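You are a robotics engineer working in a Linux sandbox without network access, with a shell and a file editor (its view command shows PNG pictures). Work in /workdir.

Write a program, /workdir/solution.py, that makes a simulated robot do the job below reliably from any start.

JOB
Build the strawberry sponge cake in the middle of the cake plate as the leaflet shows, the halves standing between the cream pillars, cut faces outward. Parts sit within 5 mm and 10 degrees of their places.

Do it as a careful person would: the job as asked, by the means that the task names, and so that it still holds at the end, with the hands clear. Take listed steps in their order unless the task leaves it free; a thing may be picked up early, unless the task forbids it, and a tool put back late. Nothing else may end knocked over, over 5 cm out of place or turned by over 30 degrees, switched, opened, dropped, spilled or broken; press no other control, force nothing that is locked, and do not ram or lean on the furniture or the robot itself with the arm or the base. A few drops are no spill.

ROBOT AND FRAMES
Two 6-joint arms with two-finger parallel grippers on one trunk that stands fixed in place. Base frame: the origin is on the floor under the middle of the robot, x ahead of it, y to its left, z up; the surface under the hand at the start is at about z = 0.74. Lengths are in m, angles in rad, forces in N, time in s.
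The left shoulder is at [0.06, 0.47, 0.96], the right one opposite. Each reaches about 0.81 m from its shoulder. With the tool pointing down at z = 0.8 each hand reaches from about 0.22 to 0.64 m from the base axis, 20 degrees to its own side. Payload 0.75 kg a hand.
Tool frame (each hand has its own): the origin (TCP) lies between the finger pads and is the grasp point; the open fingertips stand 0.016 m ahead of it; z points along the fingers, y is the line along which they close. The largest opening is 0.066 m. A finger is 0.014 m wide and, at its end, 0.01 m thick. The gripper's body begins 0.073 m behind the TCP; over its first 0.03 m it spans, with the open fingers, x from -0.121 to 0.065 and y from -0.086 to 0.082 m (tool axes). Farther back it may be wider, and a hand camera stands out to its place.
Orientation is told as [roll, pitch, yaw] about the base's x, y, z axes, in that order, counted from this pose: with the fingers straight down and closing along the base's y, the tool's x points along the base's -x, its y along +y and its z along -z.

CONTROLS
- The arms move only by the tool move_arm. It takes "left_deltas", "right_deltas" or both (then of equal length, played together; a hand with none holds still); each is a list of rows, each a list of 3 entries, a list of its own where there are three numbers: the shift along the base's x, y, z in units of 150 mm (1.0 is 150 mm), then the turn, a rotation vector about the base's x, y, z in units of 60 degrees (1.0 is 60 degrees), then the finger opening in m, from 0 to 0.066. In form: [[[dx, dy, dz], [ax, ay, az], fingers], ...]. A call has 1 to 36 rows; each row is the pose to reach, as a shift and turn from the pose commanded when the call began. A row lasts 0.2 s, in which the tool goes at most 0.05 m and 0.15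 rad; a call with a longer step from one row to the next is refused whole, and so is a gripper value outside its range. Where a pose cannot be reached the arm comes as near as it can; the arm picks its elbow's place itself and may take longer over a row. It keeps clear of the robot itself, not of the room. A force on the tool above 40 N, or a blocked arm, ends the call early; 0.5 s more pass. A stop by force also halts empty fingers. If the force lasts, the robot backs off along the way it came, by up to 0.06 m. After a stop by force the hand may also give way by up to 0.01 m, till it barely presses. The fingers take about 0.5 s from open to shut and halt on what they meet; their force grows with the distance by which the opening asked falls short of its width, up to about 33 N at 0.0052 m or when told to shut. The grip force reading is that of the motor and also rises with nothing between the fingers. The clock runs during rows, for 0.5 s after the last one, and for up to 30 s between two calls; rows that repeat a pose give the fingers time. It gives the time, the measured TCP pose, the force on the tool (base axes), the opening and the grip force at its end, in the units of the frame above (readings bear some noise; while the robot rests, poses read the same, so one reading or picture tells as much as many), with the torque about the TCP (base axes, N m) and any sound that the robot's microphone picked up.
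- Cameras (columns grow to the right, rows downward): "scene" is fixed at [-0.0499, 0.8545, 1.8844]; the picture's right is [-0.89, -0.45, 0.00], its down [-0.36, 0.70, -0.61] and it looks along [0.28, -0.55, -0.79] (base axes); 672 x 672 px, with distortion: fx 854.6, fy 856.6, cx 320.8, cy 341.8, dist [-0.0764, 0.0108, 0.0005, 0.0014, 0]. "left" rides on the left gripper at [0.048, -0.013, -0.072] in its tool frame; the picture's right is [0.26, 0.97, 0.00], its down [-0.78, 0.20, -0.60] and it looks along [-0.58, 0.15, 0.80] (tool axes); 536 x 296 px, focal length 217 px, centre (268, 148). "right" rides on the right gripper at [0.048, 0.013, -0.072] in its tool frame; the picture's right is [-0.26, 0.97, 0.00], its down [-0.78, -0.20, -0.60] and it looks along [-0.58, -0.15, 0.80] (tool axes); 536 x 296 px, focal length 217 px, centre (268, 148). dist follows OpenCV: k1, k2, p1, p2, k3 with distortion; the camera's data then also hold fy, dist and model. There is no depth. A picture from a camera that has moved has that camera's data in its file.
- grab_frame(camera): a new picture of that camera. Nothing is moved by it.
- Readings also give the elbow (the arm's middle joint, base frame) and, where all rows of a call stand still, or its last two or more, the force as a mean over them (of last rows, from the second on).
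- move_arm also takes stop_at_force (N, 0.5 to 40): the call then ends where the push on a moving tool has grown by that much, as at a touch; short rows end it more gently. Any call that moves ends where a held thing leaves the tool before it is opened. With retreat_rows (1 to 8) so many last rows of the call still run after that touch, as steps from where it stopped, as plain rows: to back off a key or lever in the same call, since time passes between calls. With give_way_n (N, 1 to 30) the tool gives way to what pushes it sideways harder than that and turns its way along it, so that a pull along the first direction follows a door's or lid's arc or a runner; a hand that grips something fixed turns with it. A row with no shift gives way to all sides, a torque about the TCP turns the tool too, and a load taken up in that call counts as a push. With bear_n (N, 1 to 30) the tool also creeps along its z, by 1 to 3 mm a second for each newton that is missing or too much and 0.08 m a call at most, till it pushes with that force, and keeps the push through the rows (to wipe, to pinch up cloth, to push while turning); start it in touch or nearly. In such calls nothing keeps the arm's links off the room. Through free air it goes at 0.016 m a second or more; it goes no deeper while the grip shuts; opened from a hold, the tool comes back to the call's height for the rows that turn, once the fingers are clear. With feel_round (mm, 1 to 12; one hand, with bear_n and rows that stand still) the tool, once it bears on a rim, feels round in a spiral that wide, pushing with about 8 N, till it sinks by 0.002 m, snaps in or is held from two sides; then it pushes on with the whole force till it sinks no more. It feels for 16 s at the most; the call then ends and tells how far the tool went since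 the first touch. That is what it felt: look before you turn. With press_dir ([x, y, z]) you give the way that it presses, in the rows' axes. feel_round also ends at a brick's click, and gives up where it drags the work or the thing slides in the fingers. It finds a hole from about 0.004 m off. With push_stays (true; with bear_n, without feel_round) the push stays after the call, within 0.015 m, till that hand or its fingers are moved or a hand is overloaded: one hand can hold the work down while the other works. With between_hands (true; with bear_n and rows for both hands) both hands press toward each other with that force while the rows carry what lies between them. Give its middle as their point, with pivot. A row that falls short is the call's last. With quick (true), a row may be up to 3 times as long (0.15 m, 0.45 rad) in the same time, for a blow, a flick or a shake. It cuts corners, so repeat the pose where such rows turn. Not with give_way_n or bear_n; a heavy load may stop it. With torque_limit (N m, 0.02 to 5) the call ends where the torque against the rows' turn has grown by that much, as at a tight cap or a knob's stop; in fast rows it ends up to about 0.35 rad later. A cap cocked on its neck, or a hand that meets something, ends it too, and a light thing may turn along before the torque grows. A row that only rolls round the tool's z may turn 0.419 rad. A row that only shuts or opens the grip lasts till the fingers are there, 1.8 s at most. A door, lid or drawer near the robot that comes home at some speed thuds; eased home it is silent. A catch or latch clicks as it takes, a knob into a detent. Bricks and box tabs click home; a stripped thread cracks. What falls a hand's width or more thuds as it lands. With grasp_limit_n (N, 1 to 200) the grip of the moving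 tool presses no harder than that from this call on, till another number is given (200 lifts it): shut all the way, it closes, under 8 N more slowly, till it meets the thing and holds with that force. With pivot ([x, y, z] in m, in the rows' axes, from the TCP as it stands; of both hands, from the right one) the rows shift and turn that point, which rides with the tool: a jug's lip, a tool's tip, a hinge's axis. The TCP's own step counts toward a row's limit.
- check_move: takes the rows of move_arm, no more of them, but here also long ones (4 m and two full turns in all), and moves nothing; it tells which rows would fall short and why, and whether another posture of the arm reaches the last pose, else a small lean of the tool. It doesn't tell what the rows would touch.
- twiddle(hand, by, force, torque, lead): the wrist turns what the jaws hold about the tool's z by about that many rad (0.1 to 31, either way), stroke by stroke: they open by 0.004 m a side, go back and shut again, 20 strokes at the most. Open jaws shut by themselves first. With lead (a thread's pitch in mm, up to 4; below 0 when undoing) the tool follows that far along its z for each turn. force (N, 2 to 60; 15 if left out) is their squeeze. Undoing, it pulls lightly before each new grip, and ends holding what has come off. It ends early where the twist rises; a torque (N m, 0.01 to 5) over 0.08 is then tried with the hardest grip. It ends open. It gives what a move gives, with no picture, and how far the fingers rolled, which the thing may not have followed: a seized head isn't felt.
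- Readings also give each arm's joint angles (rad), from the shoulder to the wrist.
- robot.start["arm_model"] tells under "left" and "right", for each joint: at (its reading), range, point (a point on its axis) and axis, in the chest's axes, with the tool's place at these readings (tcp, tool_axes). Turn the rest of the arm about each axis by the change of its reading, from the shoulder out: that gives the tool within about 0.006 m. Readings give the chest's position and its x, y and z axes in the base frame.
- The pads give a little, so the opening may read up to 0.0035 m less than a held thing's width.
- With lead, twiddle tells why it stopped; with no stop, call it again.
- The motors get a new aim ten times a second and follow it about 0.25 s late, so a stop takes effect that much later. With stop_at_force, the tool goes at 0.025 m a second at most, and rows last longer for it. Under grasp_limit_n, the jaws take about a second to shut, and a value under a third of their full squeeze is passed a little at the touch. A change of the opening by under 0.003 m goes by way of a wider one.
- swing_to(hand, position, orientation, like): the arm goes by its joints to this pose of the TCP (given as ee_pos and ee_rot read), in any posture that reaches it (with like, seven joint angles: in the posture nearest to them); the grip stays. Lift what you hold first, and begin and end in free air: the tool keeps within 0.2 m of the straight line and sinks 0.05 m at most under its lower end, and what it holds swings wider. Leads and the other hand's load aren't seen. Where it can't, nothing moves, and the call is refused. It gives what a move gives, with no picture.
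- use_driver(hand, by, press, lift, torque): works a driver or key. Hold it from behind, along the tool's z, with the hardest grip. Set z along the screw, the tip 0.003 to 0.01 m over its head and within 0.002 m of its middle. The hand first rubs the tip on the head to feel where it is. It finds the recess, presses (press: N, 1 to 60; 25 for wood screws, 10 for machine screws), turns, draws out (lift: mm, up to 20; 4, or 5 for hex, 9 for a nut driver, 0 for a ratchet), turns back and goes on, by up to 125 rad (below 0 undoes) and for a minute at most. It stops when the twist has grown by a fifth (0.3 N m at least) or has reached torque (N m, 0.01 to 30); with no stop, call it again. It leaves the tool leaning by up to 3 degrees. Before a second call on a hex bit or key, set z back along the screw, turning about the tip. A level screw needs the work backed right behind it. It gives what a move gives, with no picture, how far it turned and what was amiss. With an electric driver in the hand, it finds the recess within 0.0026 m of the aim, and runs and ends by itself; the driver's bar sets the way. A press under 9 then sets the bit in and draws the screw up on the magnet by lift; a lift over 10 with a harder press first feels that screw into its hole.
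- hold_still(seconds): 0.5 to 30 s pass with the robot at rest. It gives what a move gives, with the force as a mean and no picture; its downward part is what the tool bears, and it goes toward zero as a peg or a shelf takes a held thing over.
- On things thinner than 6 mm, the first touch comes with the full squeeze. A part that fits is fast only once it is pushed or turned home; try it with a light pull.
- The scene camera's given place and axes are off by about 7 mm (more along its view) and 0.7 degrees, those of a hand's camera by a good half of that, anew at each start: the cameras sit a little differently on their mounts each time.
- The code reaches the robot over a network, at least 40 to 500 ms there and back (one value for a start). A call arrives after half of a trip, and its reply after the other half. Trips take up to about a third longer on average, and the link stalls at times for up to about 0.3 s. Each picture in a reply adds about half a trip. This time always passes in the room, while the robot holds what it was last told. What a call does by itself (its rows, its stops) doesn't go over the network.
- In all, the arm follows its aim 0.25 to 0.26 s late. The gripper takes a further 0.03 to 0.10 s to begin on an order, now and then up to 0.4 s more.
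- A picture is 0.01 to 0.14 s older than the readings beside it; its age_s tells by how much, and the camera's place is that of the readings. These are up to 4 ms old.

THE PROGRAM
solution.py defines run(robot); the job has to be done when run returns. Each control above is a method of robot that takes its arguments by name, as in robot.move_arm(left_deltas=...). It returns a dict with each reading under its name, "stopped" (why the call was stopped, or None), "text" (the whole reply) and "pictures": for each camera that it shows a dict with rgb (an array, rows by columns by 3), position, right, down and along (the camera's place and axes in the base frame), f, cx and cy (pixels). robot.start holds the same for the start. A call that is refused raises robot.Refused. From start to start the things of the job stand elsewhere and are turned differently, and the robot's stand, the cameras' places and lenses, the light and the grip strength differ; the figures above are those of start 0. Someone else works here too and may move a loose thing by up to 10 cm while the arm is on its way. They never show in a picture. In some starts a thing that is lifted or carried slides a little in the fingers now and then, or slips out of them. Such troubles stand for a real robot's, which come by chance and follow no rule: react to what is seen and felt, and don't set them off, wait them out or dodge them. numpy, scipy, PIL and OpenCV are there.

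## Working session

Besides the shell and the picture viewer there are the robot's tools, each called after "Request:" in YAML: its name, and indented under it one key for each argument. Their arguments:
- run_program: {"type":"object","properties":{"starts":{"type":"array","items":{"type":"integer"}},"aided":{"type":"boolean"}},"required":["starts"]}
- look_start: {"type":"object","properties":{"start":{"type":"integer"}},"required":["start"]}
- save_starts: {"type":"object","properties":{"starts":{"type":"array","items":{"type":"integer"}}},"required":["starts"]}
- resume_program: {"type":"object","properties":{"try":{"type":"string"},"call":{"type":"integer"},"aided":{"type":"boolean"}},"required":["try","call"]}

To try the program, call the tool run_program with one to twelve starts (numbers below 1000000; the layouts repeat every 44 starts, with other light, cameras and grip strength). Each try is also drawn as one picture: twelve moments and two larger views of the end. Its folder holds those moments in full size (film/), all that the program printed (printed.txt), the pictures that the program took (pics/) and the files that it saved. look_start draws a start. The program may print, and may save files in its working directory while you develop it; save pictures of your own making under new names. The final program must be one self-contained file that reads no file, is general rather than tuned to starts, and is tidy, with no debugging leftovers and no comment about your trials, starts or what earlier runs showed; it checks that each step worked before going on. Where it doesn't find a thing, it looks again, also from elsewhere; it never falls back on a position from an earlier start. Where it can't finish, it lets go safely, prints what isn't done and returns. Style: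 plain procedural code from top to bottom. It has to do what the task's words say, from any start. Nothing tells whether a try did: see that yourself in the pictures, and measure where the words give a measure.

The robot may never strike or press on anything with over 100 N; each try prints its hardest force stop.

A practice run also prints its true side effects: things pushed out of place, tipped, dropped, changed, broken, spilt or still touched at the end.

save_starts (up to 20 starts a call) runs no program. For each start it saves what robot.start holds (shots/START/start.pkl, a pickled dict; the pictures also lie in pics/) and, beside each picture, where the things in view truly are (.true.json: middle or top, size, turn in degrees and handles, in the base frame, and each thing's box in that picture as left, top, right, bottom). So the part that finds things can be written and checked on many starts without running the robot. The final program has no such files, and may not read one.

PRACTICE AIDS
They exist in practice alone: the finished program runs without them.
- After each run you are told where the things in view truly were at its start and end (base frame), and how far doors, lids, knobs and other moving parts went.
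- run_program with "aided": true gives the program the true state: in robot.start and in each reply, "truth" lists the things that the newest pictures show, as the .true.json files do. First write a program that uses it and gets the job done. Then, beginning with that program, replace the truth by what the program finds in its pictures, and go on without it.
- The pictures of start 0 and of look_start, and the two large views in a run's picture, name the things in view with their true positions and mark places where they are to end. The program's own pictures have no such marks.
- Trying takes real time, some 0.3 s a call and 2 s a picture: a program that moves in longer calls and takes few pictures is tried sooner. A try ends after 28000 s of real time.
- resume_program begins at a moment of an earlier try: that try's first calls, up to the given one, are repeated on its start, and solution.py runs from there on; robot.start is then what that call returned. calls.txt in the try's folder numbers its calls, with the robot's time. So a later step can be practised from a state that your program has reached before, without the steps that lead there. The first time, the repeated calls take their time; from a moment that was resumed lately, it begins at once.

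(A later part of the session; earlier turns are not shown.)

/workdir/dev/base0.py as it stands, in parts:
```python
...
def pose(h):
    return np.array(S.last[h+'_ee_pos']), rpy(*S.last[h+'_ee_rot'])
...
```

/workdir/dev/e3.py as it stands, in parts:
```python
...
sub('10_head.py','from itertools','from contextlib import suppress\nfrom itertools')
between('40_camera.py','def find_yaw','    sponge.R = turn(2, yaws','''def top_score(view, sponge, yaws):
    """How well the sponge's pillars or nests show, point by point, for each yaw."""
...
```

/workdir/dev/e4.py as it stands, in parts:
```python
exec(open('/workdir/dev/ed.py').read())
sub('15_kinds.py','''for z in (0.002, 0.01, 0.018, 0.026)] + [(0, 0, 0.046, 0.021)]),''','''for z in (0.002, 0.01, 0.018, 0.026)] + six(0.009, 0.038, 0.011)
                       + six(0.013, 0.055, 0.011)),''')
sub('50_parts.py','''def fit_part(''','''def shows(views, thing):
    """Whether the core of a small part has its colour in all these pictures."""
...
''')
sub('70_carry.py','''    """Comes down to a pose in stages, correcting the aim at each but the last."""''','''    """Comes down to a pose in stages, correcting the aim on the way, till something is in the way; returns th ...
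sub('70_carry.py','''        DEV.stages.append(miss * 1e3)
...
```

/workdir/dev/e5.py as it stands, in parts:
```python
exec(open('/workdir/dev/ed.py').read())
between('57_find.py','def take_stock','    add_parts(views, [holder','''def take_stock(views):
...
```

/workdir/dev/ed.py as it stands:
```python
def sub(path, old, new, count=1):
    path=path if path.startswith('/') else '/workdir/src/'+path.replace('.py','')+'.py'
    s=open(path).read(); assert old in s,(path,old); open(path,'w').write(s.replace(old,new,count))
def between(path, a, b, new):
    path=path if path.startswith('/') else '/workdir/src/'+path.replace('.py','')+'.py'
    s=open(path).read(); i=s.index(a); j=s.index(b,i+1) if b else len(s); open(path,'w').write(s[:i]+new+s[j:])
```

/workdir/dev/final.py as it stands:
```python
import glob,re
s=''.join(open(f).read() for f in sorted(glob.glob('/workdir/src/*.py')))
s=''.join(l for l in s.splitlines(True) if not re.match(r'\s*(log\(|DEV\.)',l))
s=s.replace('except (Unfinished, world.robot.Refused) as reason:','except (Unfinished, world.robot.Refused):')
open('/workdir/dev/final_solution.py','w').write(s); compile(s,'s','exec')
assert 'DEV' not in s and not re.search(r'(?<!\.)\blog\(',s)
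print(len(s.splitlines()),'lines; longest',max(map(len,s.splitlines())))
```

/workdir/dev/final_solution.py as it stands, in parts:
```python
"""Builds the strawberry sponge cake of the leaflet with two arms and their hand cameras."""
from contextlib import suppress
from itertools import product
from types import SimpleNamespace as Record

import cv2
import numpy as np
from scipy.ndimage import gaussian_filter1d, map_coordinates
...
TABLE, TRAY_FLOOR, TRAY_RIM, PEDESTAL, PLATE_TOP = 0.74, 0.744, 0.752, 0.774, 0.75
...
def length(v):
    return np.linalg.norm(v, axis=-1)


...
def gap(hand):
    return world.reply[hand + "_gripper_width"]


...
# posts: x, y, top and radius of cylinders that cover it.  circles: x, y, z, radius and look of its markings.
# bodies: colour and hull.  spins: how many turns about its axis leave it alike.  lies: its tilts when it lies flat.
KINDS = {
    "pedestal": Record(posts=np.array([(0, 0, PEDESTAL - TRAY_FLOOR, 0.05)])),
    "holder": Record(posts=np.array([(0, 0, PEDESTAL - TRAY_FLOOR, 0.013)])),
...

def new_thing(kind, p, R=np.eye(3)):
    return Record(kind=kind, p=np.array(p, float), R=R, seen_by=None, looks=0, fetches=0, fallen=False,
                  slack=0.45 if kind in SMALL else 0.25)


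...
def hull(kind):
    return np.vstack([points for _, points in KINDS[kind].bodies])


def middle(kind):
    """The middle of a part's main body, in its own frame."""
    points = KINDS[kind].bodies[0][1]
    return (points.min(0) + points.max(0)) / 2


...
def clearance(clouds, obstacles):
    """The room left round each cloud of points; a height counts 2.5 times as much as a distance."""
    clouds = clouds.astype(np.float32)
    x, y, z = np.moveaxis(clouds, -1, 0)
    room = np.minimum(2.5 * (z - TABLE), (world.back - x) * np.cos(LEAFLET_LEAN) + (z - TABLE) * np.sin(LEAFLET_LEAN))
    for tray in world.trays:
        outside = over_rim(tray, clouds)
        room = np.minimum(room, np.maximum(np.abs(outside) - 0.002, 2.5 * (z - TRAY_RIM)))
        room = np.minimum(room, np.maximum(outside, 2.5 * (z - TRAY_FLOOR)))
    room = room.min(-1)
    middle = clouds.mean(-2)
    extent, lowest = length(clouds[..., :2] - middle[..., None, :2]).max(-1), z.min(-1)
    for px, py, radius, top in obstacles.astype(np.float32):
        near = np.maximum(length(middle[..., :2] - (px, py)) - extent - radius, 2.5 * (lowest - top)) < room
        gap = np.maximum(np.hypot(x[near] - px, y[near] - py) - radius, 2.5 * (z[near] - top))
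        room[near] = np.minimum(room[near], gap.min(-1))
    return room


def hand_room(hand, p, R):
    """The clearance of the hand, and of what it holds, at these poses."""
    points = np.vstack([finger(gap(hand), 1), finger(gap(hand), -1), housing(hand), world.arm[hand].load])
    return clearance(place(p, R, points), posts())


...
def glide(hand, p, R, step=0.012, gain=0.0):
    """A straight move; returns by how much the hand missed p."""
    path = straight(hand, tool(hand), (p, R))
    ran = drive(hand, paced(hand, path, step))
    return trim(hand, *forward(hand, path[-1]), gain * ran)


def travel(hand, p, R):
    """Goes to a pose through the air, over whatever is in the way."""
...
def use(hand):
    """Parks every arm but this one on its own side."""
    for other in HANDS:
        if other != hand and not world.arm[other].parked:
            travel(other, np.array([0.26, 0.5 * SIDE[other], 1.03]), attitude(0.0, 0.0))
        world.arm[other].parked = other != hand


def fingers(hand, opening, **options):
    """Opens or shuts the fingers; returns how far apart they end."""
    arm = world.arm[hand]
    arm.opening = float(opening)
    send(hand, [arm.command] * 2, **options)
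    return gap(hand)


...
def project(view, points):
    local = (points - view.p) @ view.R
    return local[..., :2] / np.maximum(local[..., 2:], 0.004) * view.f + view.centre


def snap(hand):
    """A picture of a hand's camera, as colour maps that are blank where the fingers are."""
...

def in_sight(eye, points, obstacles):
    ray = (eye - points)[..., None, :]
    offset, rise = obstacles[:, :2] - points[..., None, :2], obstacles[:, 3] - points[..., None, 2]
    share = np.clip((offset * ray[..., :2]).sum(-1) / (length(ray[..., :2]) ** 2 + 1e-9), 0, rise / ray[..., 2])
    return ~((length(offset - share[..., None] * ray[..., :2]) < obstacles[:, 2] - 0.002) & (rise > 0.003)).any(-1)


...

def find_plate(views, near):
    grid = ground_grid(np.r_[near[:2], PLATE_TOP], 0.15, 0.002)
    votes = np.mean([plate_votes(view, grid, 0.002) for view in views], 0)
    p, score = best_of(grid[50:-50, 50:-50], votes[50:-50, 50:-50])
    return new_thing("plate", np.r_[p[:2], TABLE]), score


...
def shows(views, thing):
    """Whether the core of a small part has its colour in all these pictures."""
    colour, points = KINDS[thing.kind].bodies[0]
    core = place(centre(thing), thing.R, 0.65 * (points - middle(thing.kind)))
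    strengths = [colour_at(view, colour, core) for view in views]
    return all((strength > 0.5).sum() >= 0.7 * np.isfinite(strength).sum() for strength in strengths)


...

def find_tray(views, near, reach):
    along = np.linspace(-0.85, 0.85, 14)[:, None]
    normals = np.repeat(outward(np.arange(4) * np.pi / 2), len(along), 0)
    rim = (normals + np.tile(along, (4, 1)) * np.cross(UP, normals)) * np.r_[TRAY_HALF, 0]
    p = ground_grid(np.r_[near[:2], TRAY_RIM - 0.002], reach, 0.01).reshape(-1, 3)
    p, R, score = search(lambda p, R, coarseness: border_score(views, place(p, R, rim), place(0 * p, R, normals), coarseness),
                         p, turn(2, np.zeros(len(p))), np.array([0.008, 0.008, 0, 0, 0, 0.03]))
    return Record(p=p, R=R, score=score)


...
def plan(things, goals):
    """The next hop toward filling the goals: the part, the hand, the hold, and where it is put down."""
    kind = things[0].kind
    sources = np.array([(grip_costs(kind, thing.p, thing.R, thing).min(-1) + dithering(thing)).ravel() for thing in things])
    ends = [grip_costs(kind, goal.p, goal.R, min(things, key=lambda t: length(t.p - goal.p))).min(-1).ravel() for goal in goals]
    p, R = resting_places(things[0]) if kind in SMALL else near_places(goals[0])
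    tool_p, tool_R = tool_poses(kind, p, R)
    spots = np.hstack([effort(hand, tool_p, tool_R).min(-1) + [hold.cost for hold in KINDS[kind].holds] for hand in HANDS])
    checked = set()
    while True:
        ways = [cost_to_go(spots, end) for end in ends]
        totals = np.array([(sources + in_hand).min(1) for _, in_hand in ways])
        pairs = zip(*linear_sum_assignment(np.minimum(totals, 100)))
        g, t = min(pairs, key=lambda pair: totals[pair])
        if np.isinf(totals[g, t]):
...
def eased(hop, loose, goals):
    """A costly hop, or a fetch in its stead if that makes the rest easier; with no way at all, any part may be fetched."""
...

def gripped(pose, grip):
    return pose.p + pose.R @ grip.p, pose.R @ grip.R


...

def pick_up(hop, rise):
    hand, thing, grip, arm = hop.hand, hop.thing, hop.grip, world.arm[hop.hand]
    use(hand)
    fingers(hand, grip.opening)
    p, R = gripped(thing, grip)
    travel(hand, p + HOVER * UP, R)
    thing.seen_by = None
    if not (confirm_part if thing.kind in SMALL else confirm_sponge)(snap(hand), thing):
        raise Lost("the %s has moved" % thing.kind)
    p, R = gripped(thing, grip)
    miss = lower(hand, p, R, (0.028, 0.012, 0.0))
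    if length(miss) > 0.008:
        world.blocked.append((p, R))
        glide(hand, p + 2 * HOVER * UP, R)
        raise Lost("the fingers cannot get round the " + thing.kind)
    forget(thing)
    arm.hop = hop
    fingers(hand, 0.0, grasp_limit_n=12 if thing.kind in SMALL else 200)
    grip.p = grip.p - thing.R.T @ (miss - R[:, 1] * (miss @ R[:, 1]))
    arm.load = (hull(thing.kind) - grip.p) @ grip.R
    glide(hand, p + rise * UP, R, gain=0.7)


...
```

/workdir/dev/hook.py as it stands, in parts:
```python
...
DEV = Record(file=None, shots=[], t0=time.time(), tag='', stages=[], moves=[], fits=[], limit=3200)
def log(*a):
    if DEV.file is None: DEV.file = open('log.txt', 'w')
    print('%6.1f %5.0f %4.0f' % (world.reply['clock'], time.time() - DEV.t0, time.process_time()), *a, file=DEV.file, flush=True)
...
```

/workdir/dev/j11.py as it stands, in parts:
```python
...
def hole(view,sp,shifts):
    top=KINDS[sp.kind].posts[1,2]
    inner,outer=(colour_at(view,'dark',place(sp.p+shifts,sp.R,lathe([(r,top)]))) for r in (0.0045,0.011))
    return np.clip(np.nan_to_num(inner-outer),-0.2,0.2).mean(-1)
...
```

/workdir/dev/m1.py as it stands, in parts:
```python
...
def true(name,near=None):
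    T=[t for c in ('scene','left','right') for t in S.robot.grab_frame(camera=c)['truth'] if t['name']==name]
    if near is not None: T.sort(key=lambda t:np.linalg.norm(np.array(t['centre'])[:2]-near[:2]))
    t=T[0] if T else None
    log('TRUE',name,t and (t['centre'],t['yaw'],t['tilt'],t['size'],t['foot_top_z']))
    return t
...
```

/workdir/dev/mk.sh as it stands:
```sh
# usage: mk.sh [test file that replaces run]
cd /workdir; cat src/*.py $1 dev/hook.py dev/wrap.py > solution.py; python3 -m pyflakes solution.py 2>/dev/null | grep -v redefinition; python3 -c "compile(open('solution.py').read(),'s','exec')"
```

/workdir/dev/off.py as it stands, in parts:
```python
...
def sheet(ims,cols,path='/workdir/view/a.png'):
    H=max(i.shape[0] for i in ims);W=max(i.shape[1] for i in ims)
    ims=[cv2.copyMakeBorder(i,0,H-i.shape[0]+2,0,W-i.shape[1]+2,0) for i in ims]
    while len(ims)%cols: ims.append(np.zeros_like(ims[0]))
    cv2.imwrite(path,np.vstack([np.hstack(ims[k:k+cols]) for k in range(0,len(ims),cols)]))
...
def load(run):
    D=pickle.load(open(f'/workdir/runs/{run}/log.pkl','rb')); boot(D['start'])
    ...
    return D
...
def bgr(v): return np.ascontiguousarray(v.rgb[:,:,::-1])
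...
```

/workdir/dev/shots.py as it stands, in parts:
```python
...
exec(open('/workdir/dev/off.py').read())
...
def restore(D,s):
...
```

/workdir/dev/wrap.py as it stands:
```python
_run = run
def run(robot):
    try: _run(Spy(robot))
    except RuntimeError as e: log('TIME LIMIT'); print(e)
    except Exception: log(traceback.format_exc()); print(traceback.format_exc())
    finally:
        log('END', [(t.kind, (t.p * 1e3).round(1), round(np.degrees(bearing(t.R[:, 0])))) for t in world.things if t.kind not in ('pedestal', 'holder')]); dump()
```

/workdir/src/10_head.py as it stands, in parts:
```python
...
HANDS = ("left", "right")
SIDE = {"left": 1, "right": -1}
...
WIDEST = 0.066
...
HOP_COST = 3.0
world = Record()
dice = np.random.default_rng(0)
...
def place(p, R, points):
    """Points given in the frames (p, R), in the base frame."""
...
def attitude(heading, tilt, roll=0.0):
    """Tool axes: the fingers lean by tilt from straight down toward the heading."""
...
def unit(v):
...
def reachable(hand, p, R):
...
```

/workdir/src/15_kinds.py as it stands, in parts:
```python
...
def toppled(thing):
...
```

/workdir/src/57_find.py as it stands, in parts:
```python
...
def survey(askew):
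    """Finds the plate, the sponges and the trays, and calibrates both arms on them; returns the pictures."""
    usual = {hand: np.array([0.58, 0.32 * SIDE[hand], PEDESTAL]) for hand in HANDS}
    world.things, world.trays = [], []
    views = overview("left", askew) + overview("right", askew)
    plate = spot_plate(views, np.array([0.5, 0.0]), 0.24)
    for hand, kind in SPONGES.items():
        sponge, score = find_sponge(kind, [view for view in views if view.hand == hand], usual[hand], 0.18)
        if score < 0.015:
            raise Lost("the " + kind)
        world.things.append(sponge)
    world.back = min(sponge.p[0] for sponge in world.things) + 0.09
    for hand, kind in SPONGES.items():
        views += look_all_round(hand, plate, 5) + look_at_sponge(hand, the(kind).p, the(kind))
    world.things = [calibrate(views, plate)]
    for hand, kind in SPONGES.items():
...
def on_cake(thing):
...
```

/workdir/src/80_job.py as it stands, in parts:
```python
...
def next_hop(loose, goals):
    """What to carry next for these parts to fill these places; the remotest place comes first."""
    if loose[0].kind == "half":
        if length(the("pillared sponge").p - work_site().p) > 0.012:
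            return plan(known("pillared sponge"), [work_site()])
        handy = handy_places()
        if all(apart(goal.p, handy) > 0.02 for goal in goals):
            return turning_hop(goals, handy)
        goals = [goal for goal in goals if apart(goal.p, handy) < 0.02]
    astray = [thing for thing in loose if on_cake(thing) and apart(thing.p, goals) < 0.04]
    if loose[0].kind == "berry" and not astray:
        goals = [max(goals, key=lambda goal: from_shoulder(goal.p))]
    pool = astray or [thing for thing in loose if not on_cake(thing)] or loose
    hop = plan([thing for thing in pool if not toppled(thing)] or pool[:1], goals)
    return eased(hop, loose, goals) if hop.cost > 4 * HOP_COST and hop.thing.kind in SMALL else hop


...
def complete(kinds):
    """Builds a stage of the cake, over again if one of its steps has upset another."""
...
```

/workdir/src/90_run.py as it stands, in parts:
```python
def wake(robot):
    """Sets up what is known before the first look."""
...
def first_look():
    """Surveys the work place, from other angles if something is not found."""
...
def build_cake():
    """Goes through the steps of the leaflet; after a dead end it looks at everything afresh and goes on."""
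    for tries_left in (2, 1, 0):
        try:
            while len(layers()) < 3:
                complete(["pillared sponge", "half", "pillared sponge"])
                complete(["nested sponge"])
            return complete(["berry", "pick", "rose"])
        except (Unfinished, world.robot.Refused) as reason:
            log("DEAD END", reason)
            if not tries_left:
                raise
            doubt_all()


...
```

```bash
cd /workdir; cat > /tmp/e.py <<'E'
exec(open('/workdir/dev/ed.py').read())
sub('60_plan','''.min(-1).ravel() for goal in goals]
''','''.min(-1).ravel() for goal in goals]
    ends = np.where(np.less(ends, 5 * HOP_COST), ends, np.inf)
''')
sub('80_job','''    """What to carry next for these parts to fill these places; the remotest place comes first."""
''','''    """What to carry next for these parts to fill these places: what has toppled on the cake first, then for the remotest place."""
    for thing in loose:
        if on_cake(thing) and toppled(thing):
            hop = eased(plan([thing], goals), [thing], goals)
            if np.isfinite(hop.cost):
                return hop
''')
sub('90_run','''            return complete(["berry", "pick", "rose"])''','''            complete(["berry"])
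            return complete(["pick", "rose", "berry"])''')
E
python3 /tmp/e.py; python3 - <<'E'
import json
for t in json.load(open('/workdir/shots/0/pics/000_scene.true.json'))['things']:
    if 'leaf' in t['name']: print(t)
import glob
for s in (5,):
  for f in glob.glob(f'/workdir/shots/{s}/pics/*.true.json'):
    for t in json.load(open(f))['things']:
        if 'leaf' in t['name'] or 'plate' in t['name']: print(s,t)
E
cat dev/t_rose.py | head -30
```

```text
5 {'name': 'cake plate', 'centre': [0.367, 0.014, 0.745], 'size': [0.22, 0.22, 0.01], 'yaw': 1.0, 'tilt': 0, 'foot_top_z': [0.74, 0.75], 'box': [274, 293, 380, 391]}
5 {'name': 'cake plate', 'centre': [0.367, 0.014, 0.745], 'size': [0.22, 0.22, 0.01], 'yaw': 1.0, 'tilt': 0, 'foot_top_z': [0.74, 0.75], 'box': [241, 0, 425, 114]}
5 {'name': 'cake plate', 'centre': [0.367, 0.014, 0.745], 'size': [0.22, 0.22, 0.01], 'yaw': 1.0, 'tilt': 0, 'foot_top_z': [0.74, 0.75], 'box': [11, 0, 195, 85]}
def run(robot):
    wake(robot)
    first_look()
    fetch_rose()
    for kind in ("pillared sponge", "nested sponge", "pick", "rose"):
        build(kind)
    for k in range(2):
        rose = the("rose")
        p, R = resting_places(rose)
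        near = np.flatnonzero(np.minimum(*[length((p - SHOULDER[h])[:, :2]) for h in HANDS]) < 0.56)
        goals = [new_thing("rose", p[k], R[k]) for k in dice.choice(near, 3)]
        for _ in range(6):
            if not on_cake(the("rose")): break
            work(plan([rose], goals), [rose])
        build("rose")
    use(None)
```

```bash
cd /workdir; python3 - <<'E'
import pickle,glob
seen=set()
for d in ('020_start93',):
  for f in sorted(glob.glob(f'/workdir/runs/{d}/shots_*.pkl')):
    for s in pickle.load(open(f,'rb')):
        for t in s['truth'] or []:
            if 'leaf' in t['name'] and d not in seen: print(t); seen.add(d)
E
grep stock runs/020_start93/log.txt | head -1; cat > dev/t_leaf.py <<'E'


def run(robot):
    wake(robot)
    first_look()
    c = np.array([t for s in DEV.shots for t in s['truth'] or [] if 'leaf' in t['name']][0]['centre'])
    up, normal = np.array([np.sin(0.44), 0, np.cos(0.44)]), np.array([-np.cos(0.44), 0, np.sin(0.44)])
    for n, (dy, du) in enumerate([(-0.05, -0.075), (-0.05, -0.075), (-0.15, -0.075), (0.0, 0.04), (0.0, 0.04), (-0.08, 0.04), (0.05, -0.075), (-0.16, 0.04)]):
        target = c + (0, dy, 0) + du * up
        options = []
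        for hand in HANDS:
            shift, axes = world.arm[hand].mount
            for distance in (0.10, 0.11, 0.12, 0.13, 0.15, 0.18):
                h, t, r, a = (x.ravel() for x in np.meshgrid(np.arange(-180, 180, 10), np.arange(-80, 81, 10), (-20, 0, 20), range(3)))
                R = attitude(np.radians(h), np.radians(t), np.radians(r))
                gaze = unit(np.c_[np.array([(-0.1, -0.3), (0.05, -0.3), (0.2, -0.28)]) * (SIDE[hand], 1), np.ones(3)]) @ axes.T
                line = (R @ gaze[a, :, None])[..., 0]
                p = target - distance * line - R @ shift
                good = reachable(hand, p, R) & (line @ normal < -0.85)
                if good.any():
                    good[good] = hand_room(hand, p[good], R[good]) > 0.012
                for k in np.flatnonzero(good):
                    options.append((distance / -(line[k] @ normal) + 0.01 * dice.random(), hand, p[k], R[k]))
        if not options: continue
        cost, hand, p, R = min(options, key=lambda o: o[0])
        use(hand); fingers(hand, WIDEST)
        travel(hand, p + 0.06 * normal, R); glide(hand, p, R, gain=0.7); snap(hand); log('leaf', n, hand, cost * 1e3)
        glide(hand, p + 0.06 * normal, R)
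    use(None)
E
sh dev/mk.sh dev/t_leaf.py
```

```text
 140.9   437   30 stock [0, 0, 0, 0] 0.20163628030892794 0.5976362803089281 [('pla', array([368.,  15., 740.])), ('nes', array([ 467., -260.,  774.])), ('pil', array([485., 316., 774.])), ('ros', array([541.,   1., 741.]))]
```

Request:
run_program:
  starts: [5]
  aided: true

```text
start 5: the program ran to its end; ended at 121 s after 69 calls; force stops 0; side effects: none; picture: runs/021_start5/film.png
truly, at the start (base frame, m): cake plate middle [0.367, 0.014, 0.745], turned 1.0 degrees; pillared sponge middle [0.485, 0.315, 0.806], turned -90.0 degrees; nested sponge middle [0.465, -0.261, 0.797], turned -90.0 degrees; strawberry half middle [0.352, 0.441, 0.76], turned -46.0 degrees; strawberry half middle [0.467, 0.206, 0.76], turned -133.0 degrees; strawberry half middle [0.557, 0.2, 0.76], turned -165.0 degrees; strawberry half middle [0.289, 0.508, 0.756], turned 114.0 degrees; strawberry half middle [0.279, 0.205, 0.76], turned -34.0 degrees; strawberry half middle [0.345, 0.242, 0.76], turned -166.0 degrees; hulled strawberry middle [0.265, -0.355, 0.76], turned -90.0 degrees; hulled strawberry middle [0.265, -0.289, 0.76], turned -43.0 degrees; hulled strawberry middle [0.266, -0.223, 0.76], turned 4.0 degrees; hulled strawberry middle [0.331, -0.356, 0.76], turned 51.0 degrees; hulled strawberry middle [0.331, -0.29, 0.76], turned 98.0 degrees; hulled strawberry middle [0.332, -0.224, 0.76], turned 145.0 degrees; flower pick middle [0.384, 0.216, 0.787], turned -90.0 degrees
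truly, at the end (base frame, m): cake plate middle [0.367, 0.014, 0.745], turned 1.0 degrees; pillared sponge middle [0.485, 0.315, 0.806], turned -90.0 degrees; nested sponge middle [0.465, -0.261, 0.797], turned -90.0 degrees; strawberry half middle [0.352, 0.441, 0.76], turned -46.0 degrees; strawberry half middle [0.467, 0.206, 0.76], turned -133.0 degrees; strawberry half middle [0.557, 0.2, 0.76], turned -165.0 degrees; strawberry half middle [0.289, 0.508, 0.756], turned 114.0 degrees; strawberry half middle [0.279, 0.205, 0.76], turned -34.0 degrees; strawberry half middle [0.345, 0.242, 0.76], turned -166.0 degrees; hulled strawberry middle [0.265, -0.355, 0.76], turned -90.0 degrees; hulled strawberry middle [0.265, -0.289, 0.76], turned -43.0 degrees; hulled strawberry middle [0.266, -0.223, 0.76], turned 4.0 degrees; hulled strawberry middle [0.331, -0.356, 0.76], turned 51.0 degrees; hulled strawberry middle [0.331, -0.29, 0.76], turned 98.0 degrees; hulled strawberry middle [0.332, -0.224, 0.76], turned 145.0 degrees; flower pick middle [0.384, 0.216, 0.787], turned -90.0 degrees
Traceback (most recent call last):
  File "solution.py", line 1917, in run
    try: _run(Spy(robot))
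         ~~~~^^^^^^^^^^^^
  File "solution.py", line 1846, in run
    c = np.array([t for s in DEV.shots for t in s['truth'] or [] if 'leaf' in t['name']][0]['centre'])
                 ~~~~~~~~~~~~~~~~~~~~~~~~~~~~~~~~~~~~~~~~~~~~~~~~~~~~~~~~~~~~~~~~~~~~~~~^^^
IndexError: list index out of range
```

```bash
cd /workdir; python3 - <<'E'
exec(open('/workdir/dev/ed.py').read())
between('/workdir/dev/t_leaf.py',"    c = np.array([t for","    up, normal","    c = np.array([0.692, 0.01, 0.873]); world.back = 0.622\n")
E
sh dev/mk.sh dev/t_leaf.py
```

```text
(no output)
```

Request:
run_program:
  starts: [5]
  aided: true

```text
start 5: the program ran to its end; ended at 260 s after 124 calls; force stops 0; side effects: none; picture: runs/022_start5/film.png
truly, at the start (base frame, m): cake plate middle [0.367, 0.014, 0.745], turned 1.0 degrees; pillared sponge middle [0.485, 0.315, 0.806], turned -90.0 degrees; nested sponge middle [0.465, -0.261, 0.797], turned -90.0 degrees; strawberry half middle [0.352, 0.441, 0.76], turned -46.0 degrees; strawberry half middle [0.467, 0.206, 0.76], turned -133.0 degrees; strawberry half middle [0.557, 0.2, 0.76], turned -165.0 degrees; strawberry half middle [0.289, 0.508, 0.756], turned 114.0 degrees; strawberry half middle [0.279, 0.205, 0.76], turned -34.0 degrees; strawberry half middle [0.345, 0.242, 0.76], turned -166.0 degrees; hulled strawberry middle [0.265, -0.355, 0.76], turned -90.0 degrees; hulled strawberry middle [0.265, -0.289, 0.76], turned -43.0 degrees; hulled strawberry middle [0.266, -0.223, 0.76], turned 4.0 degrees; hulled strawberry middle [0.331, -0.356, 0.76], turned 51.0 degrees; hulled strawberry middle [0.331, -0.29, 0.76], turned 98.0 degrees; hulled strawberry middle [0.332, -0.224, 0.76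], turned 145.0 degrees; flower pick middle [0.384, 0.216, 0.787], turned -90.0 degrees
truly, at the end (base frame, m): cake plate middle [0.367, 0.014, 0.745], turned 1.0 degrees; pillared sponge middle [0.485, 0.315, 0.806], turned -90.0 degrees; nested sponge middle [0.465, -0.261, 0.797], turned -90.0 degrees; strawberry half middle [0.352, 0.441, 0.76], turned -46.0 degrees; strawberry half middle [0.467, 0.206, 0.76], turned -133.0 degrees; strawberry half middle [0.557, 0.2, 0.76], turned -165.0 degrees; strawberry half middle [0.289, 0.508, 0.756], turned 114.0 degrees; strawberry half middle [0.279, 0.205, 0.76], turned -34.0 degrees; strawberry half middle [0.345, 0.242, 0.76], turned -166.0 degrees; hulled strawberry middle [0.265, -0.355, 0.76], turned -90.0 degrees; hulled strawberry middle [0.265, -0.289, 0.76], turned -43.0 degrees; hulled strawberry middle [0.266, -0.223, 0.76], turned 4.0 degrees; hulled strawberry middle [0.331, -0.356, 0.76], turned 51.0 degrees; hulled strawberry middle [0.331, -0.29, 0.76], turned 98.0 degrees; hulled strawberry middle [0.332, -0.224, 0.76], turned 145.0 degrees; flower pick middle [0.384, 0.216, 0.787], turned -90.0 degrees
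```

```bash
cd /workdir; grep leaf runs/022_start5/log.txt; cat > dev/l3.py <<'E'
exec(open('/workdir/dev/shots.py').read().split('if __name__')[0])
D=load('022_start5'); S=D['shots']; n=sum('leaf' in l for l in open('runs/022_start5/log.txt'))
V=[restore(D,s) for s in S[-n:]]
c=np.array([0.692,0.01,0.873]); up=np.array([np.sin(0.44),0,np.cos(0.44)])
def rect(v,y0,y1,u0,u1,res):
    X=c+np.arange(u1,u0,-res)[:,None,None]*up+np.arange(y1,y0,-res)[None,:,None]*np.array([0,1,0]); u=project(v,X).astype(np.float32)
    return cv2.remap(bgr(v),u[...,0],u[...,1],cv2.INTER_CUBIC)
if __name__=='__main__': sheet([rect(v,-0.22,0.22,-0.15,0.15,0.001) for v in V],3)
E
python3 dev/l3.py
```

```text
 152.0   226   26 leaf 0 right 122.30989854611903
 160.0   236   26 leaf 1 right 125.09900283011102
 168.2   247   27 leaf 2 right 125.11029933030218
 186.0   265   27 leaf 3 left 134.45333670133326
 193.4   274   28 leaf 4 left 133.85550428455355
 213.1   294   28 leaf 5 right 121.4059241952146
 231.8   317   29 leaf 6 left 126.6505873833945
 250.4   335   30 leaf 7 right 120.89960569926018
```

View /workdir/view/a.png

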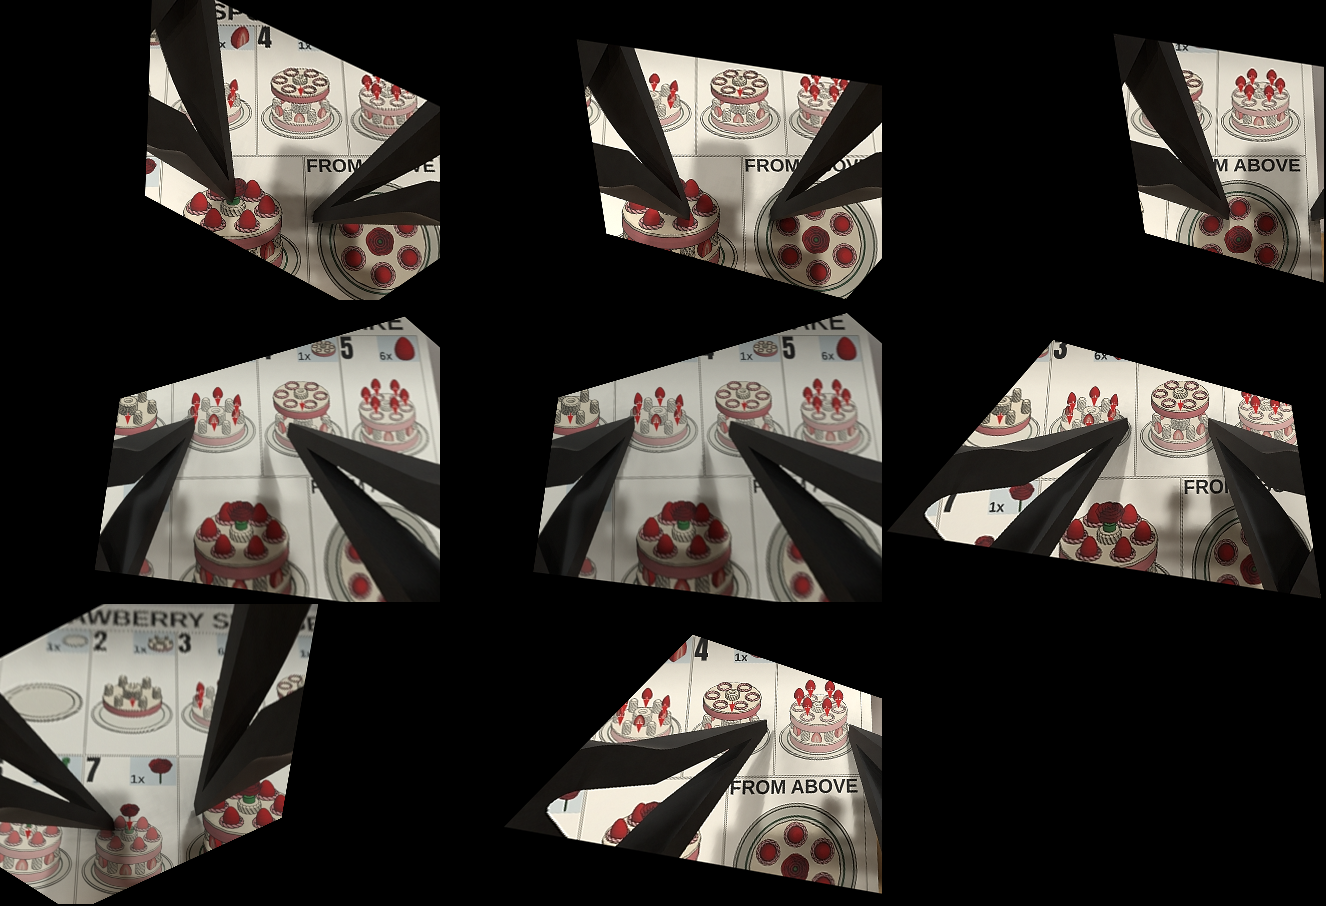

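```bash
cd /workdir; python3 - <<'E'
exec(open('/workdir/dev/ed.py').read())
between('/workdir/dev/t_leaf.py',"    for n, (dy, du) in","        target =","    for n, (dy, du) in enumerate([(-0.015, -0.105), (0.01, -0.1), (-0.04, -0.1), (-0.015, -0.095), (0.0, -0.11), (-0.03, -0.11), (-0.015, -0.085), (0.0, 0.045)]):\n")
sub('/workdir/dev/t_leaf.py',"[(-0.1, -0.3), (0.05, -0.3), (0.2, -0.28)]","[(0.0, -0.36), (0.05, -0.36), (0.1, -0.35)]")
sub('/workdir/dev/t_leaf.py',"for hand in HANDS:","for hand in ('right',) if n < 6 else HANDS:")
sub('/workdir/dev/t_leaf.py',"0.01 * dice.random()","0.02 * dice.random()")
E
sh dev/mk.sh dev/t_leaf.py
```

```text
(no output)
```

Request:
run_program:
  starts: [5]
  aided: true

```text
start 5: the program ran to its end; ended at 223 s after 116 calls; force stops 0; side effects: none; picture: runs/023_start5/film.png
truly, at the start (base frame, m): cake plate middle [0.367, 0.014, 0.745], turned 1.0 degrees; pillared sponge middle [0.485, 0.315, 0.806], turned -90.0 degrees; nested sponge middle [0.465, -0.261, 0.797], turned -90.0 degrees; strawberry half middle [0.352, 0.441, 0.76], turned -46.0 degrees; strawberry half middle [0.467, 0.206, 0.76], turned -133.0 degrees; strawberry half middle [0.557, 0.2, 0.76], turned -165.0 degrees; strawberry half middle [0.289, 0.508, 0.756], turned 114.0 degrees; strawberry half middle [0.279, 0.205, 0.76], turned -34.0 degrees; strawberry half middle [0.345, 0.242, 0.76], turned -166.0 degrees; hulled strawberry middle [0.265, -0.355, 0.76], turned -90.0 degrees; hulled strawberry middle [0.265, -0.289, 0.76], turned -43.0 degrees; hulled strawberry middle [0.266, -0.223, 0.76], turned 4.0 degrees; hulled strawberry middle [0.331, -0.356, 0.76], turned 51.0 degrees; hulled strawberry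 middle [0.331, -0.29, 0.76], turned 98.0 degrees; hulled strawberry middle [0.332, -0.224, 0.76], turned 145.0 degrees; flower pick middle [0.384, 0.216, 0.787], turned -90.0 degrees
truly, at the end (base frame, m): cake plate middle [0.367, 0.014, 0.745], turned 1.0 degrees; pillared sponge middle [0.485, 0.315, 0.806], turned -90.0 degrees; nested sponge middle [0.465, -0.261, 0.797], turned -90.0 degrees; strawberry half middle [0.352, 0.441, 0.76], turned -46.0 degrees; strawberry half middle [0.467, 0.206, 0.76], turned -133.0 degrees; strawberry half middle [0.557, 0.2, 0.76], turned -165.0 degrees; strawberry half middle [0.289, 0.508, 0.756], turned 114.0 degrees; strawberry half middle [0.279, 0.205, 0.76], turned -34.0 degrees; strawberry half middle [0.345, 0.242, 0.76], turned -166.0 degrees; hulled strawberry middle [0.265, -0.355, 0.76], turned -90.0 degrees; hulled strawberry middle [0.265, -0.289, 0.76], turned -43.0 degrees; hulled strawberry middle [0.266, -0.223, 0.76], turned 4.0 degrees; hulled strawberry middle [0.331, -0.356, 0.76], turned 51.0 degrees; hulled strawberry middle [0.331, -0.29, 0.76], turned 98.0 degrees; hulled strawberry middle [0.332, -0.224, 0.76], turned 145.0 degrees; flower pick middle [0.384, 0.216, 0.787], turned -90.0 degrees
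```

```bash
cd /workdir; sed -i 's/022_start5/023_start5/g' dev/l3.py; python3 - <<'E'
exec(open('/workdir/dev/l3.py').read().split('if __name__==')[0] if False else open('/workdir/dev/l3.py').read().rsplit('if __name__',1)[0])
sheet([rect(v,-0.085,0.055,-0.145,-0.015,0.0003) for v in V[:6]],3)
E
```

```text
(no output)
```

View /workdir/view/a.png

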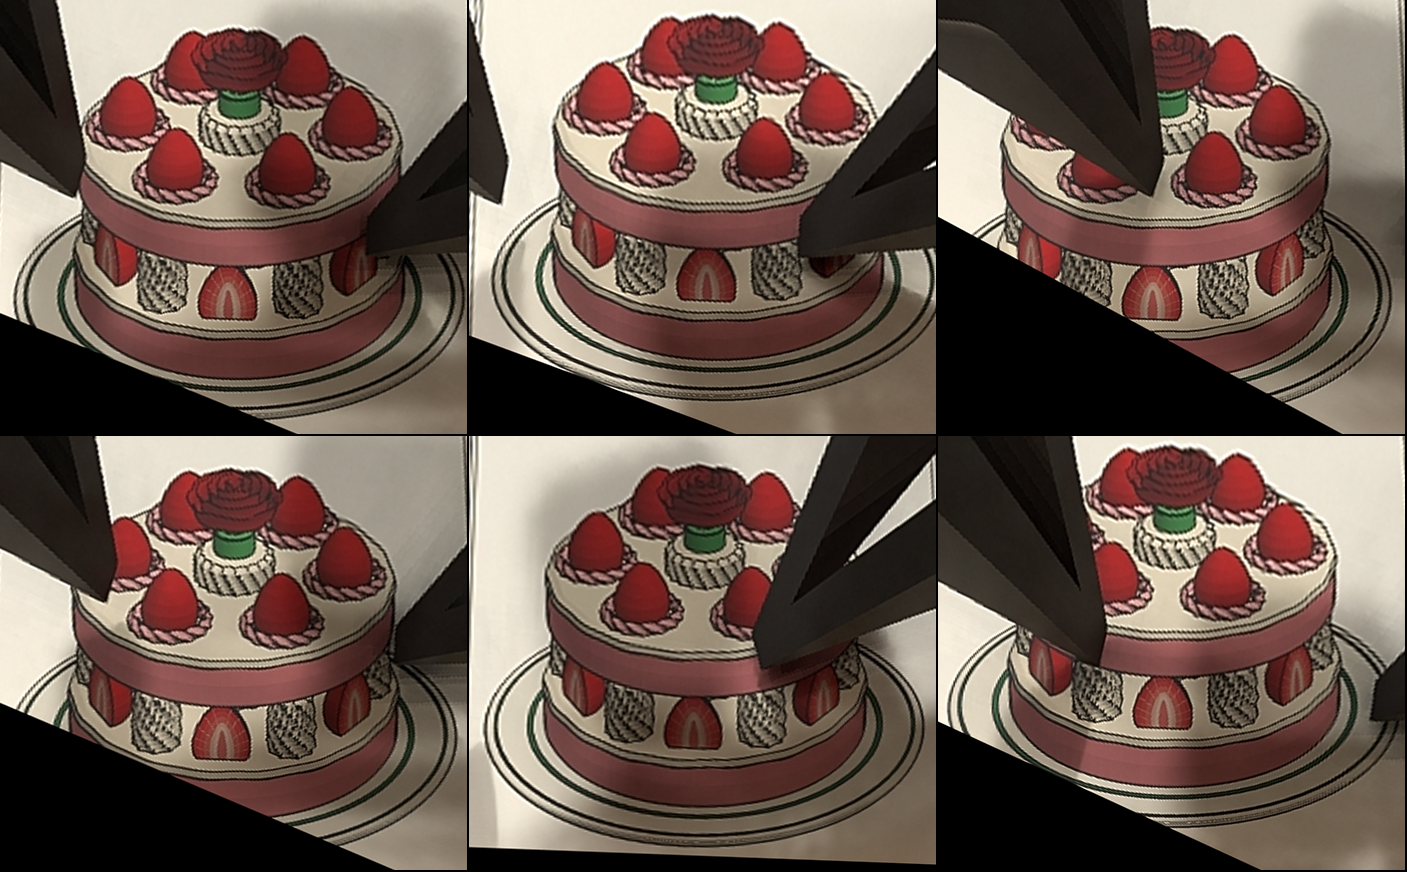

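```bash
cd /workdir; python3 - <<'E'
exec(open('/workdir/dev/l3.py').read().rsplit('if __name__',1)[0])
from scipy.optimize import least_squares
ims=[]
for k in (3,4):
    im=rect(V[k],-0.075,0.04,-0.135,-0.065,0.000085); im=(255*(im/im.max())**0.7).astype(np.uint8)
    for x in range(0,im.shape[1],100): cv2.line(im,(x,0),(x,12),(255,255,0)); cv2.putText(im,str(x),(x+2,24),0,0.45,(255,255,0))
    ims.append(im)
cv2.imwrite('view/a.png',ims[0]); cv2.imwrite('view/b.png',ims[1])
E
```

```text
(no output)
```

View /workdir/view/a.png

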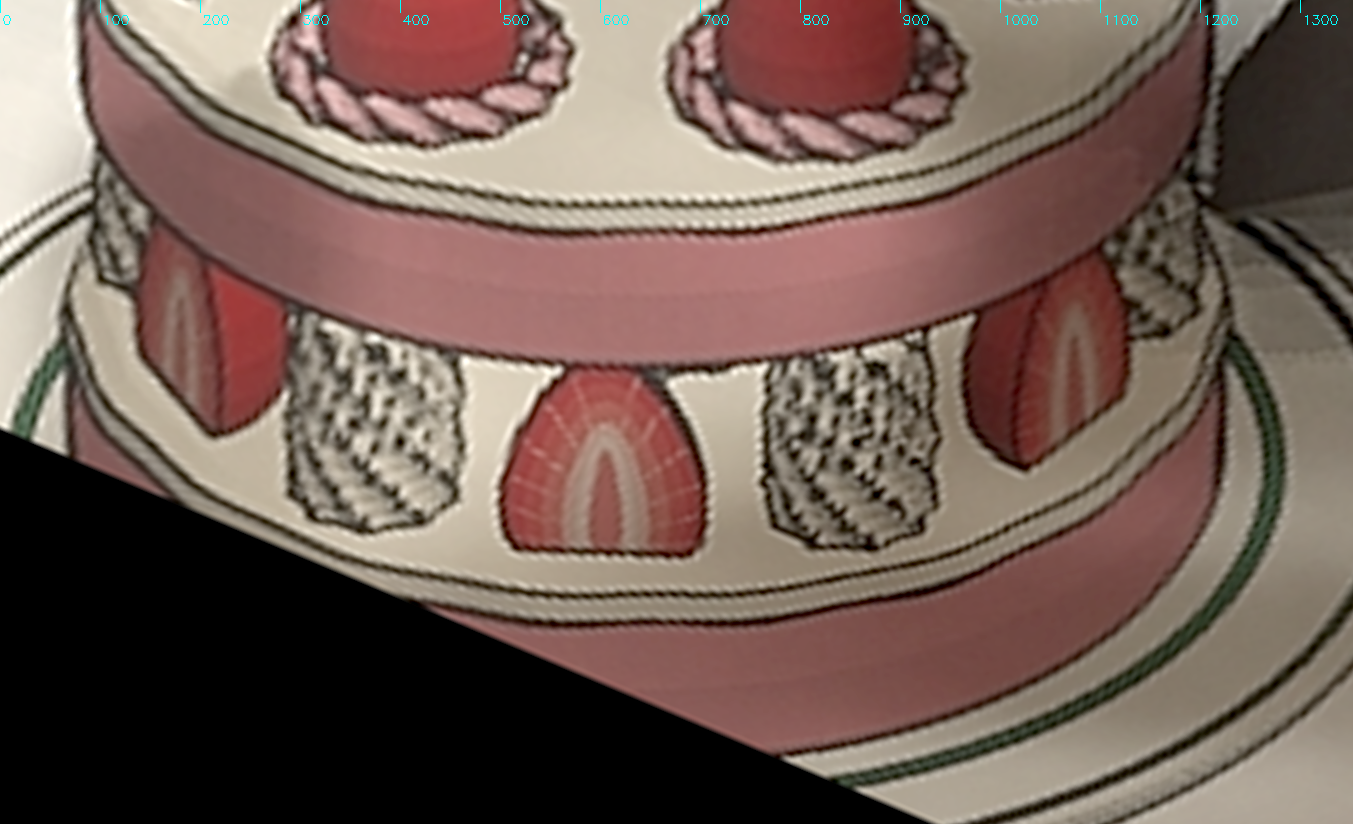

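```bash
cd /workdir; cat > /tmp/e.py <<'E'
exec(open('/workdir/dev/ed.py').read())
sub('10_head','''"""Builds the strawberry sponge cake of the leaflet with two arms and their hand cameras."""
''','''"""Builds the strawberry sponge cake of the leaflet with two arms and their hand cameras.

The arms first calibrate themselves on the plate's rings and find every part. Then each part goes to its place in
hops: it is measured from close by, gripped, carried, put down and measured again. A part that no single hop can
place is put down on the way for a new grip or for the other hand; one that has slipped or been moved is sought anew.
"""
''')
s=open('/workdir/src/57_find.py').read()
s=s.replace('usual = {hand: np.array([0.58, 0.32 * SIDE[hand], PEDESTAL]) for hand in HANDS}','mid_side = {hand: np.array([0.58, 0.32 * SIDE[hand], PEDESTAL]) for hand in HANDS}').replace('usual[hand]','mid_side[hand]')
open('/workdir/src/57_find.py','w').write(s)
sub('20_room','''        gap = np.maximum(np.hypot(x[near] - px, y[near] - py) - radius, 2.5 * (z[near] - top))
        room[near] = np.minimum(room[near], gap.min(-1))''','''        distance = np.maximum(np.hypot(x[near] - px, y[near] - py) - radius, 2.5 * (z[near] - top))
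        room[near] = np.minimum(room[near], distance.min(-1))''')
sub('20_room','''    middle = clouds.mean(-2)
    extent, lowest = length(clouds[..., :2] - middle[..., None, :2]).max(-1), z.min(-1)''','''    mean = clouds.mean(-2)
    extent, lowest = length(clouds[..., :2] - mean[..., None, :2]).max(-1), z.min(-1)''')
sub('20_room','length(middle[..., :2] - (px, py))','length(mean[..., :2] - (px, py))')
sub('15_kinds','''# bodies: colour and hull.  spins: how many turns about its axis leave it alike.  lies: its tilts when it lies flat.
''','''# bodies: colour and hull.  spins: how many turns about its axis leave it alike.  lies: its tilts when it lies flat.
# sure: the score at which a match in a picture counts.  sunk: how deep its stem goes into a hole.
''')
sub('15_kinds','''def new_thing(kind, p, R=np.eye(3)):
''','''def new_thing(kind, p, R=np.eye(3)):
    """A thing or a place; slack is the share of the allowed error beyond which a part is placed over again."""
''')
sub('40_camera','''def in_sight(eye, points, obstacles):
''','''def in_sight(eye, points, obstacles):
    """Whether the lines from the eye to the points pass clear of the obstacles' cylinders."""
''')
sub('40_camera','''def find_plate(views, near):
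''','''def find_plate(views, near):
    """The plate near a point, going by its green ring, and how well that shows."""
''')
sub('50_parts','''def find_tray(views, near, reach):
''','''def find_tray(views, near, reach):
    """The pose of a tray within reach of a point, going by its rim."""
''')
sub('70_carry','''def pick_up(hop, rise):
''','''def pick_up(hop, rise):
    """Checks from just above that the part is still there, grips it and lifts it."""
''')
sub('70_carry','''def gripped(pose, grip):
''','''def gripped(pose, grip):
    """The tool's pose when it holds a part at this pose."""
''')
E
python3 /tmp/e.py; python3 dev/final.py; cat > dev/unused.py <<'E'
import ast,re,sys,builtins
s=open('/workdir/dev/final_solution.py').read(); T=ast.parse(s)
top=set()
for n in T.body:
    if isinstance(n,(ast.FunctionDef,ast.ClassDef)): top.add(n.name)
    elif isinstance(n,ast.Assign): top|={x.id for t in n.targets for x in ast.walk(t) if isinstance(x,ast.Name)}
    elif isinstance(n,(ast.Import,ast.ImportFrom)): top|={a.asname or a.name for a in n.names}
loads={x.id for x in ast.walk(T) if isinstance(x,ast.Name) and isinstance(x.ctx,ast.Load)}
print('unused top',top-loads)
for f in T.body:
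    if isinstance(f,ast.FunctionDef):
        st={x.id for x in ast.walk(f) if isinstance(x,ast.Name) and isinstance(x.ctx,ast.Store)}|{a.arg for x in ast.walk(f) if isinstance(x,ast.arguments) for a in x.args+[x.vararg,x.kwarg] if a}|{x.name for x in ast.walk(f) if isinstance(x,(ast.ExceptHandler,ast.FunctionDef)) and x.name and x is not f}
        ld={x.id for x in ast.walk(f) if isinstance(x,ast.Name) and isinstance(x.ctx,ast.Load)}
        if st-ld-{'_'}: print(f.name,'unused',st-ld-{'_'})
        if ld-st-top-set(dir(builtins)): print(f.name,'undefined',ld-st-top-set(dir(builtins)))
        if st&top: print(f.name,'shadows',st&top)
at={x.attr for x in ast.walk(T) if isinstance(x,ast.Attribute) and isinstance(x.ctx,ast.Load)}
kw={k.arg for x in ast.walk(T) if isinstance(x,ast.Call) and getattr(x.func,'id','')=='Record' for k in x.keywords}|{x.attr for x in ast.walk(T) if isinstance(x,ast.Attribute) and isinstance(x.ctx,ast.Store)}
print('unused fields',kw-at)
print('long',[(i+1,len(l)) for i,l in enumerate(s.splitlines()) if len(l)>128])
E
python3 dev/unused.py; (timeout 540 python3 dev/simjob.py $(seq 0 2 33) > /tmp/a.txt 2>&1 & timeout 540 python3 dev/simjob.py $(seq 1 2 33) > /tmp/b.txt 2>&1; wait); cat /tmp/a.txt /tmp/b.txt | cut -c1-190
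```

```text
1819 lines; longest 134
unused top set()
drive shadows {'run'}
in_sight shadows {'offset'}
find_sponge unused {'coarseness'}
trace shadows {'look'}
grip_costs shadows {'holds'}
confirm_part unused {'coarseness'}
unused fields set()
long [(244, 132), (245, 132), (1243, 134), (1257, 129), (1362, 133), (1557, 130), (1616, 133), (1632, 131)]
0 0.61 0.61 SL1 hL1 hL1 hL2 SLt hL1 hL> hL0 SLt hL> hL1 NR1 bR2 bR1 bR2 bR1 bR1 bR1 pL1 49s
2 0.63 0.64 SL1 hL1 hL2 hL2 SLt hL2 hL3 SLt hL3 NR1 bR2 bR1 bR2 bR1 bR1 bR2 pL1 36s
4 0.61 0.70 SL1 hL1 hL1 hL2 SLt hL2 hL2 SLt hL> hL1 NR2 bR2 bR> bL2 bR1 bR> bL2 bR2 bR3 pL1 41s
6 0.68 0.59 SL1 SR> hL1 hL1 hL2 SRt hL3 hL>! hL1 SLt hL>! hL2 SR1 NR1 bR2 bR1 bR1 bR1 bR1 bR1 pL2 40s
8 0.68 0.59 SL1 SR> hL1 hL2 hL2 SRt hL2 hL3 SLt hL4 SR1 NR1 bR1 bR1 bR1 bR1 bR1 bR1 pL2 34s
10 0.60 0.63 SL1 hL0 hL1 hL2 hL3 SLt hL2 hL3 NR1 bR2 bR1 bR2 bR1 bR1 bR2 pL1 31s
12 0.65 0.71 SL1 SL> hL1 hL1 hL2 SLt hL1 hL2 SLt hL> hL2 SL2 NR2 bR2 bR> bL2 bR2 bR> bL1 bR2 bR3 pL2 52s
14 0.69 0.69 SL1 SR> hL1 hL2 hL2 SLt hL3 SLt hL3 SLt hL>! hL3 SR3 NR2 bR3 bR3 bR2 bR2 bR3 bR1 pL2 55s
16 0.67 0.52 SL1 SR> hL1 hL1 hL2 SRt hL2 hL2 SLt hL3 SR1 NR0 bR1 bR1 bR1 bR1 bR1 bR1 pL2 61s
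18 0.64 0.59 SL1 hL1 hL2 SRt hL1 hL2 SRt hL2 hL3 NR1 bR1 bR2 bR1 bR1 bR1 bR1 pL2 56s
20 0.57 0.72 SL0 hL0 hL0 hL1 hL2 SLt hL2 hL> hL0 NR3 bR2 bR> bL1 bR2 bR> bL1 bR2 bR> bL1 pL1 69s
1 0.66 0.61 SL1 SR> hL1 hL1 hL2 SLt hL2 hL3 SLt hL> hR1 SR1 NR1 bR2 bR2 bR1 bR1 bR1 bR1 pL2 45s
3 0.57 0.59 SL0 hL0 hL1 hL1 hL1 SLt hL2 hL>! hL0 NR1 bR1 bR1 bR1 bR1 bR1 bR1 pL1 44s
5 0.55 0.57 SL0 hL0 hL0 hL1 hL2 SLt hL2 hL> hL0 NR0 bR1 bR1 bR1 bR1 bR1 bR1 pL0 37s
7 0.62 0.60 SL1 hL0 hL1 hL3 SRt hL1 hL2 SLt hL>! hL1 NR1 bR1 bR2 bR1 bR1 bR1 bR1 pL1 34s
9 0.58 0.71 SL0 hL0 hL0 hL0 hL2 SLt hL1 hL2 NR2 bR2 bR> bL1 bR2 bR> bL1 bR2 bR> bL1 pL1 42s
11 0.58 0.60 SL0 hL1 hL1 hL2 hL3 SLt hL> hL0 hL> hL1 NR1 bR1 bR1 bR2 bR1 bR1 bR1 pL1 58s
13 0.58 0.66 SL0 hL0 hL1 hL1 hL1 SLt hL2 hL> hL0 NR2 bR1 bR2 bR1 bR3 bR1 bR2 pL1 51s
15 0.69 0.78 SL1 SL> hL1 hL2 hL2 SLt hL3 SLt hL> hL2 SLt hL> hL2 SL5 NR> NL2 bR> bL3 bR> bL3 bR3 bR> bL2 bR3 bR> bL2 pL2 53s
17 0.73 0.58 SL> SR0 hL> hR0 hL> hR0 hL> hR1 SRt hL> hR1 hL> hR0 SRt hL> hR0 NR0 bR1 bR1 bR1 bR1 bR1 bR1 pL3 68s
19 0.69 0.60 SL1 SR> hL1 hL1 SRt hL1 hL2 SRt hL2 hL> hL1 SR1 NR1 bR2 bR1 bR1 bR1 bR1 bR1 pL2 58s
```

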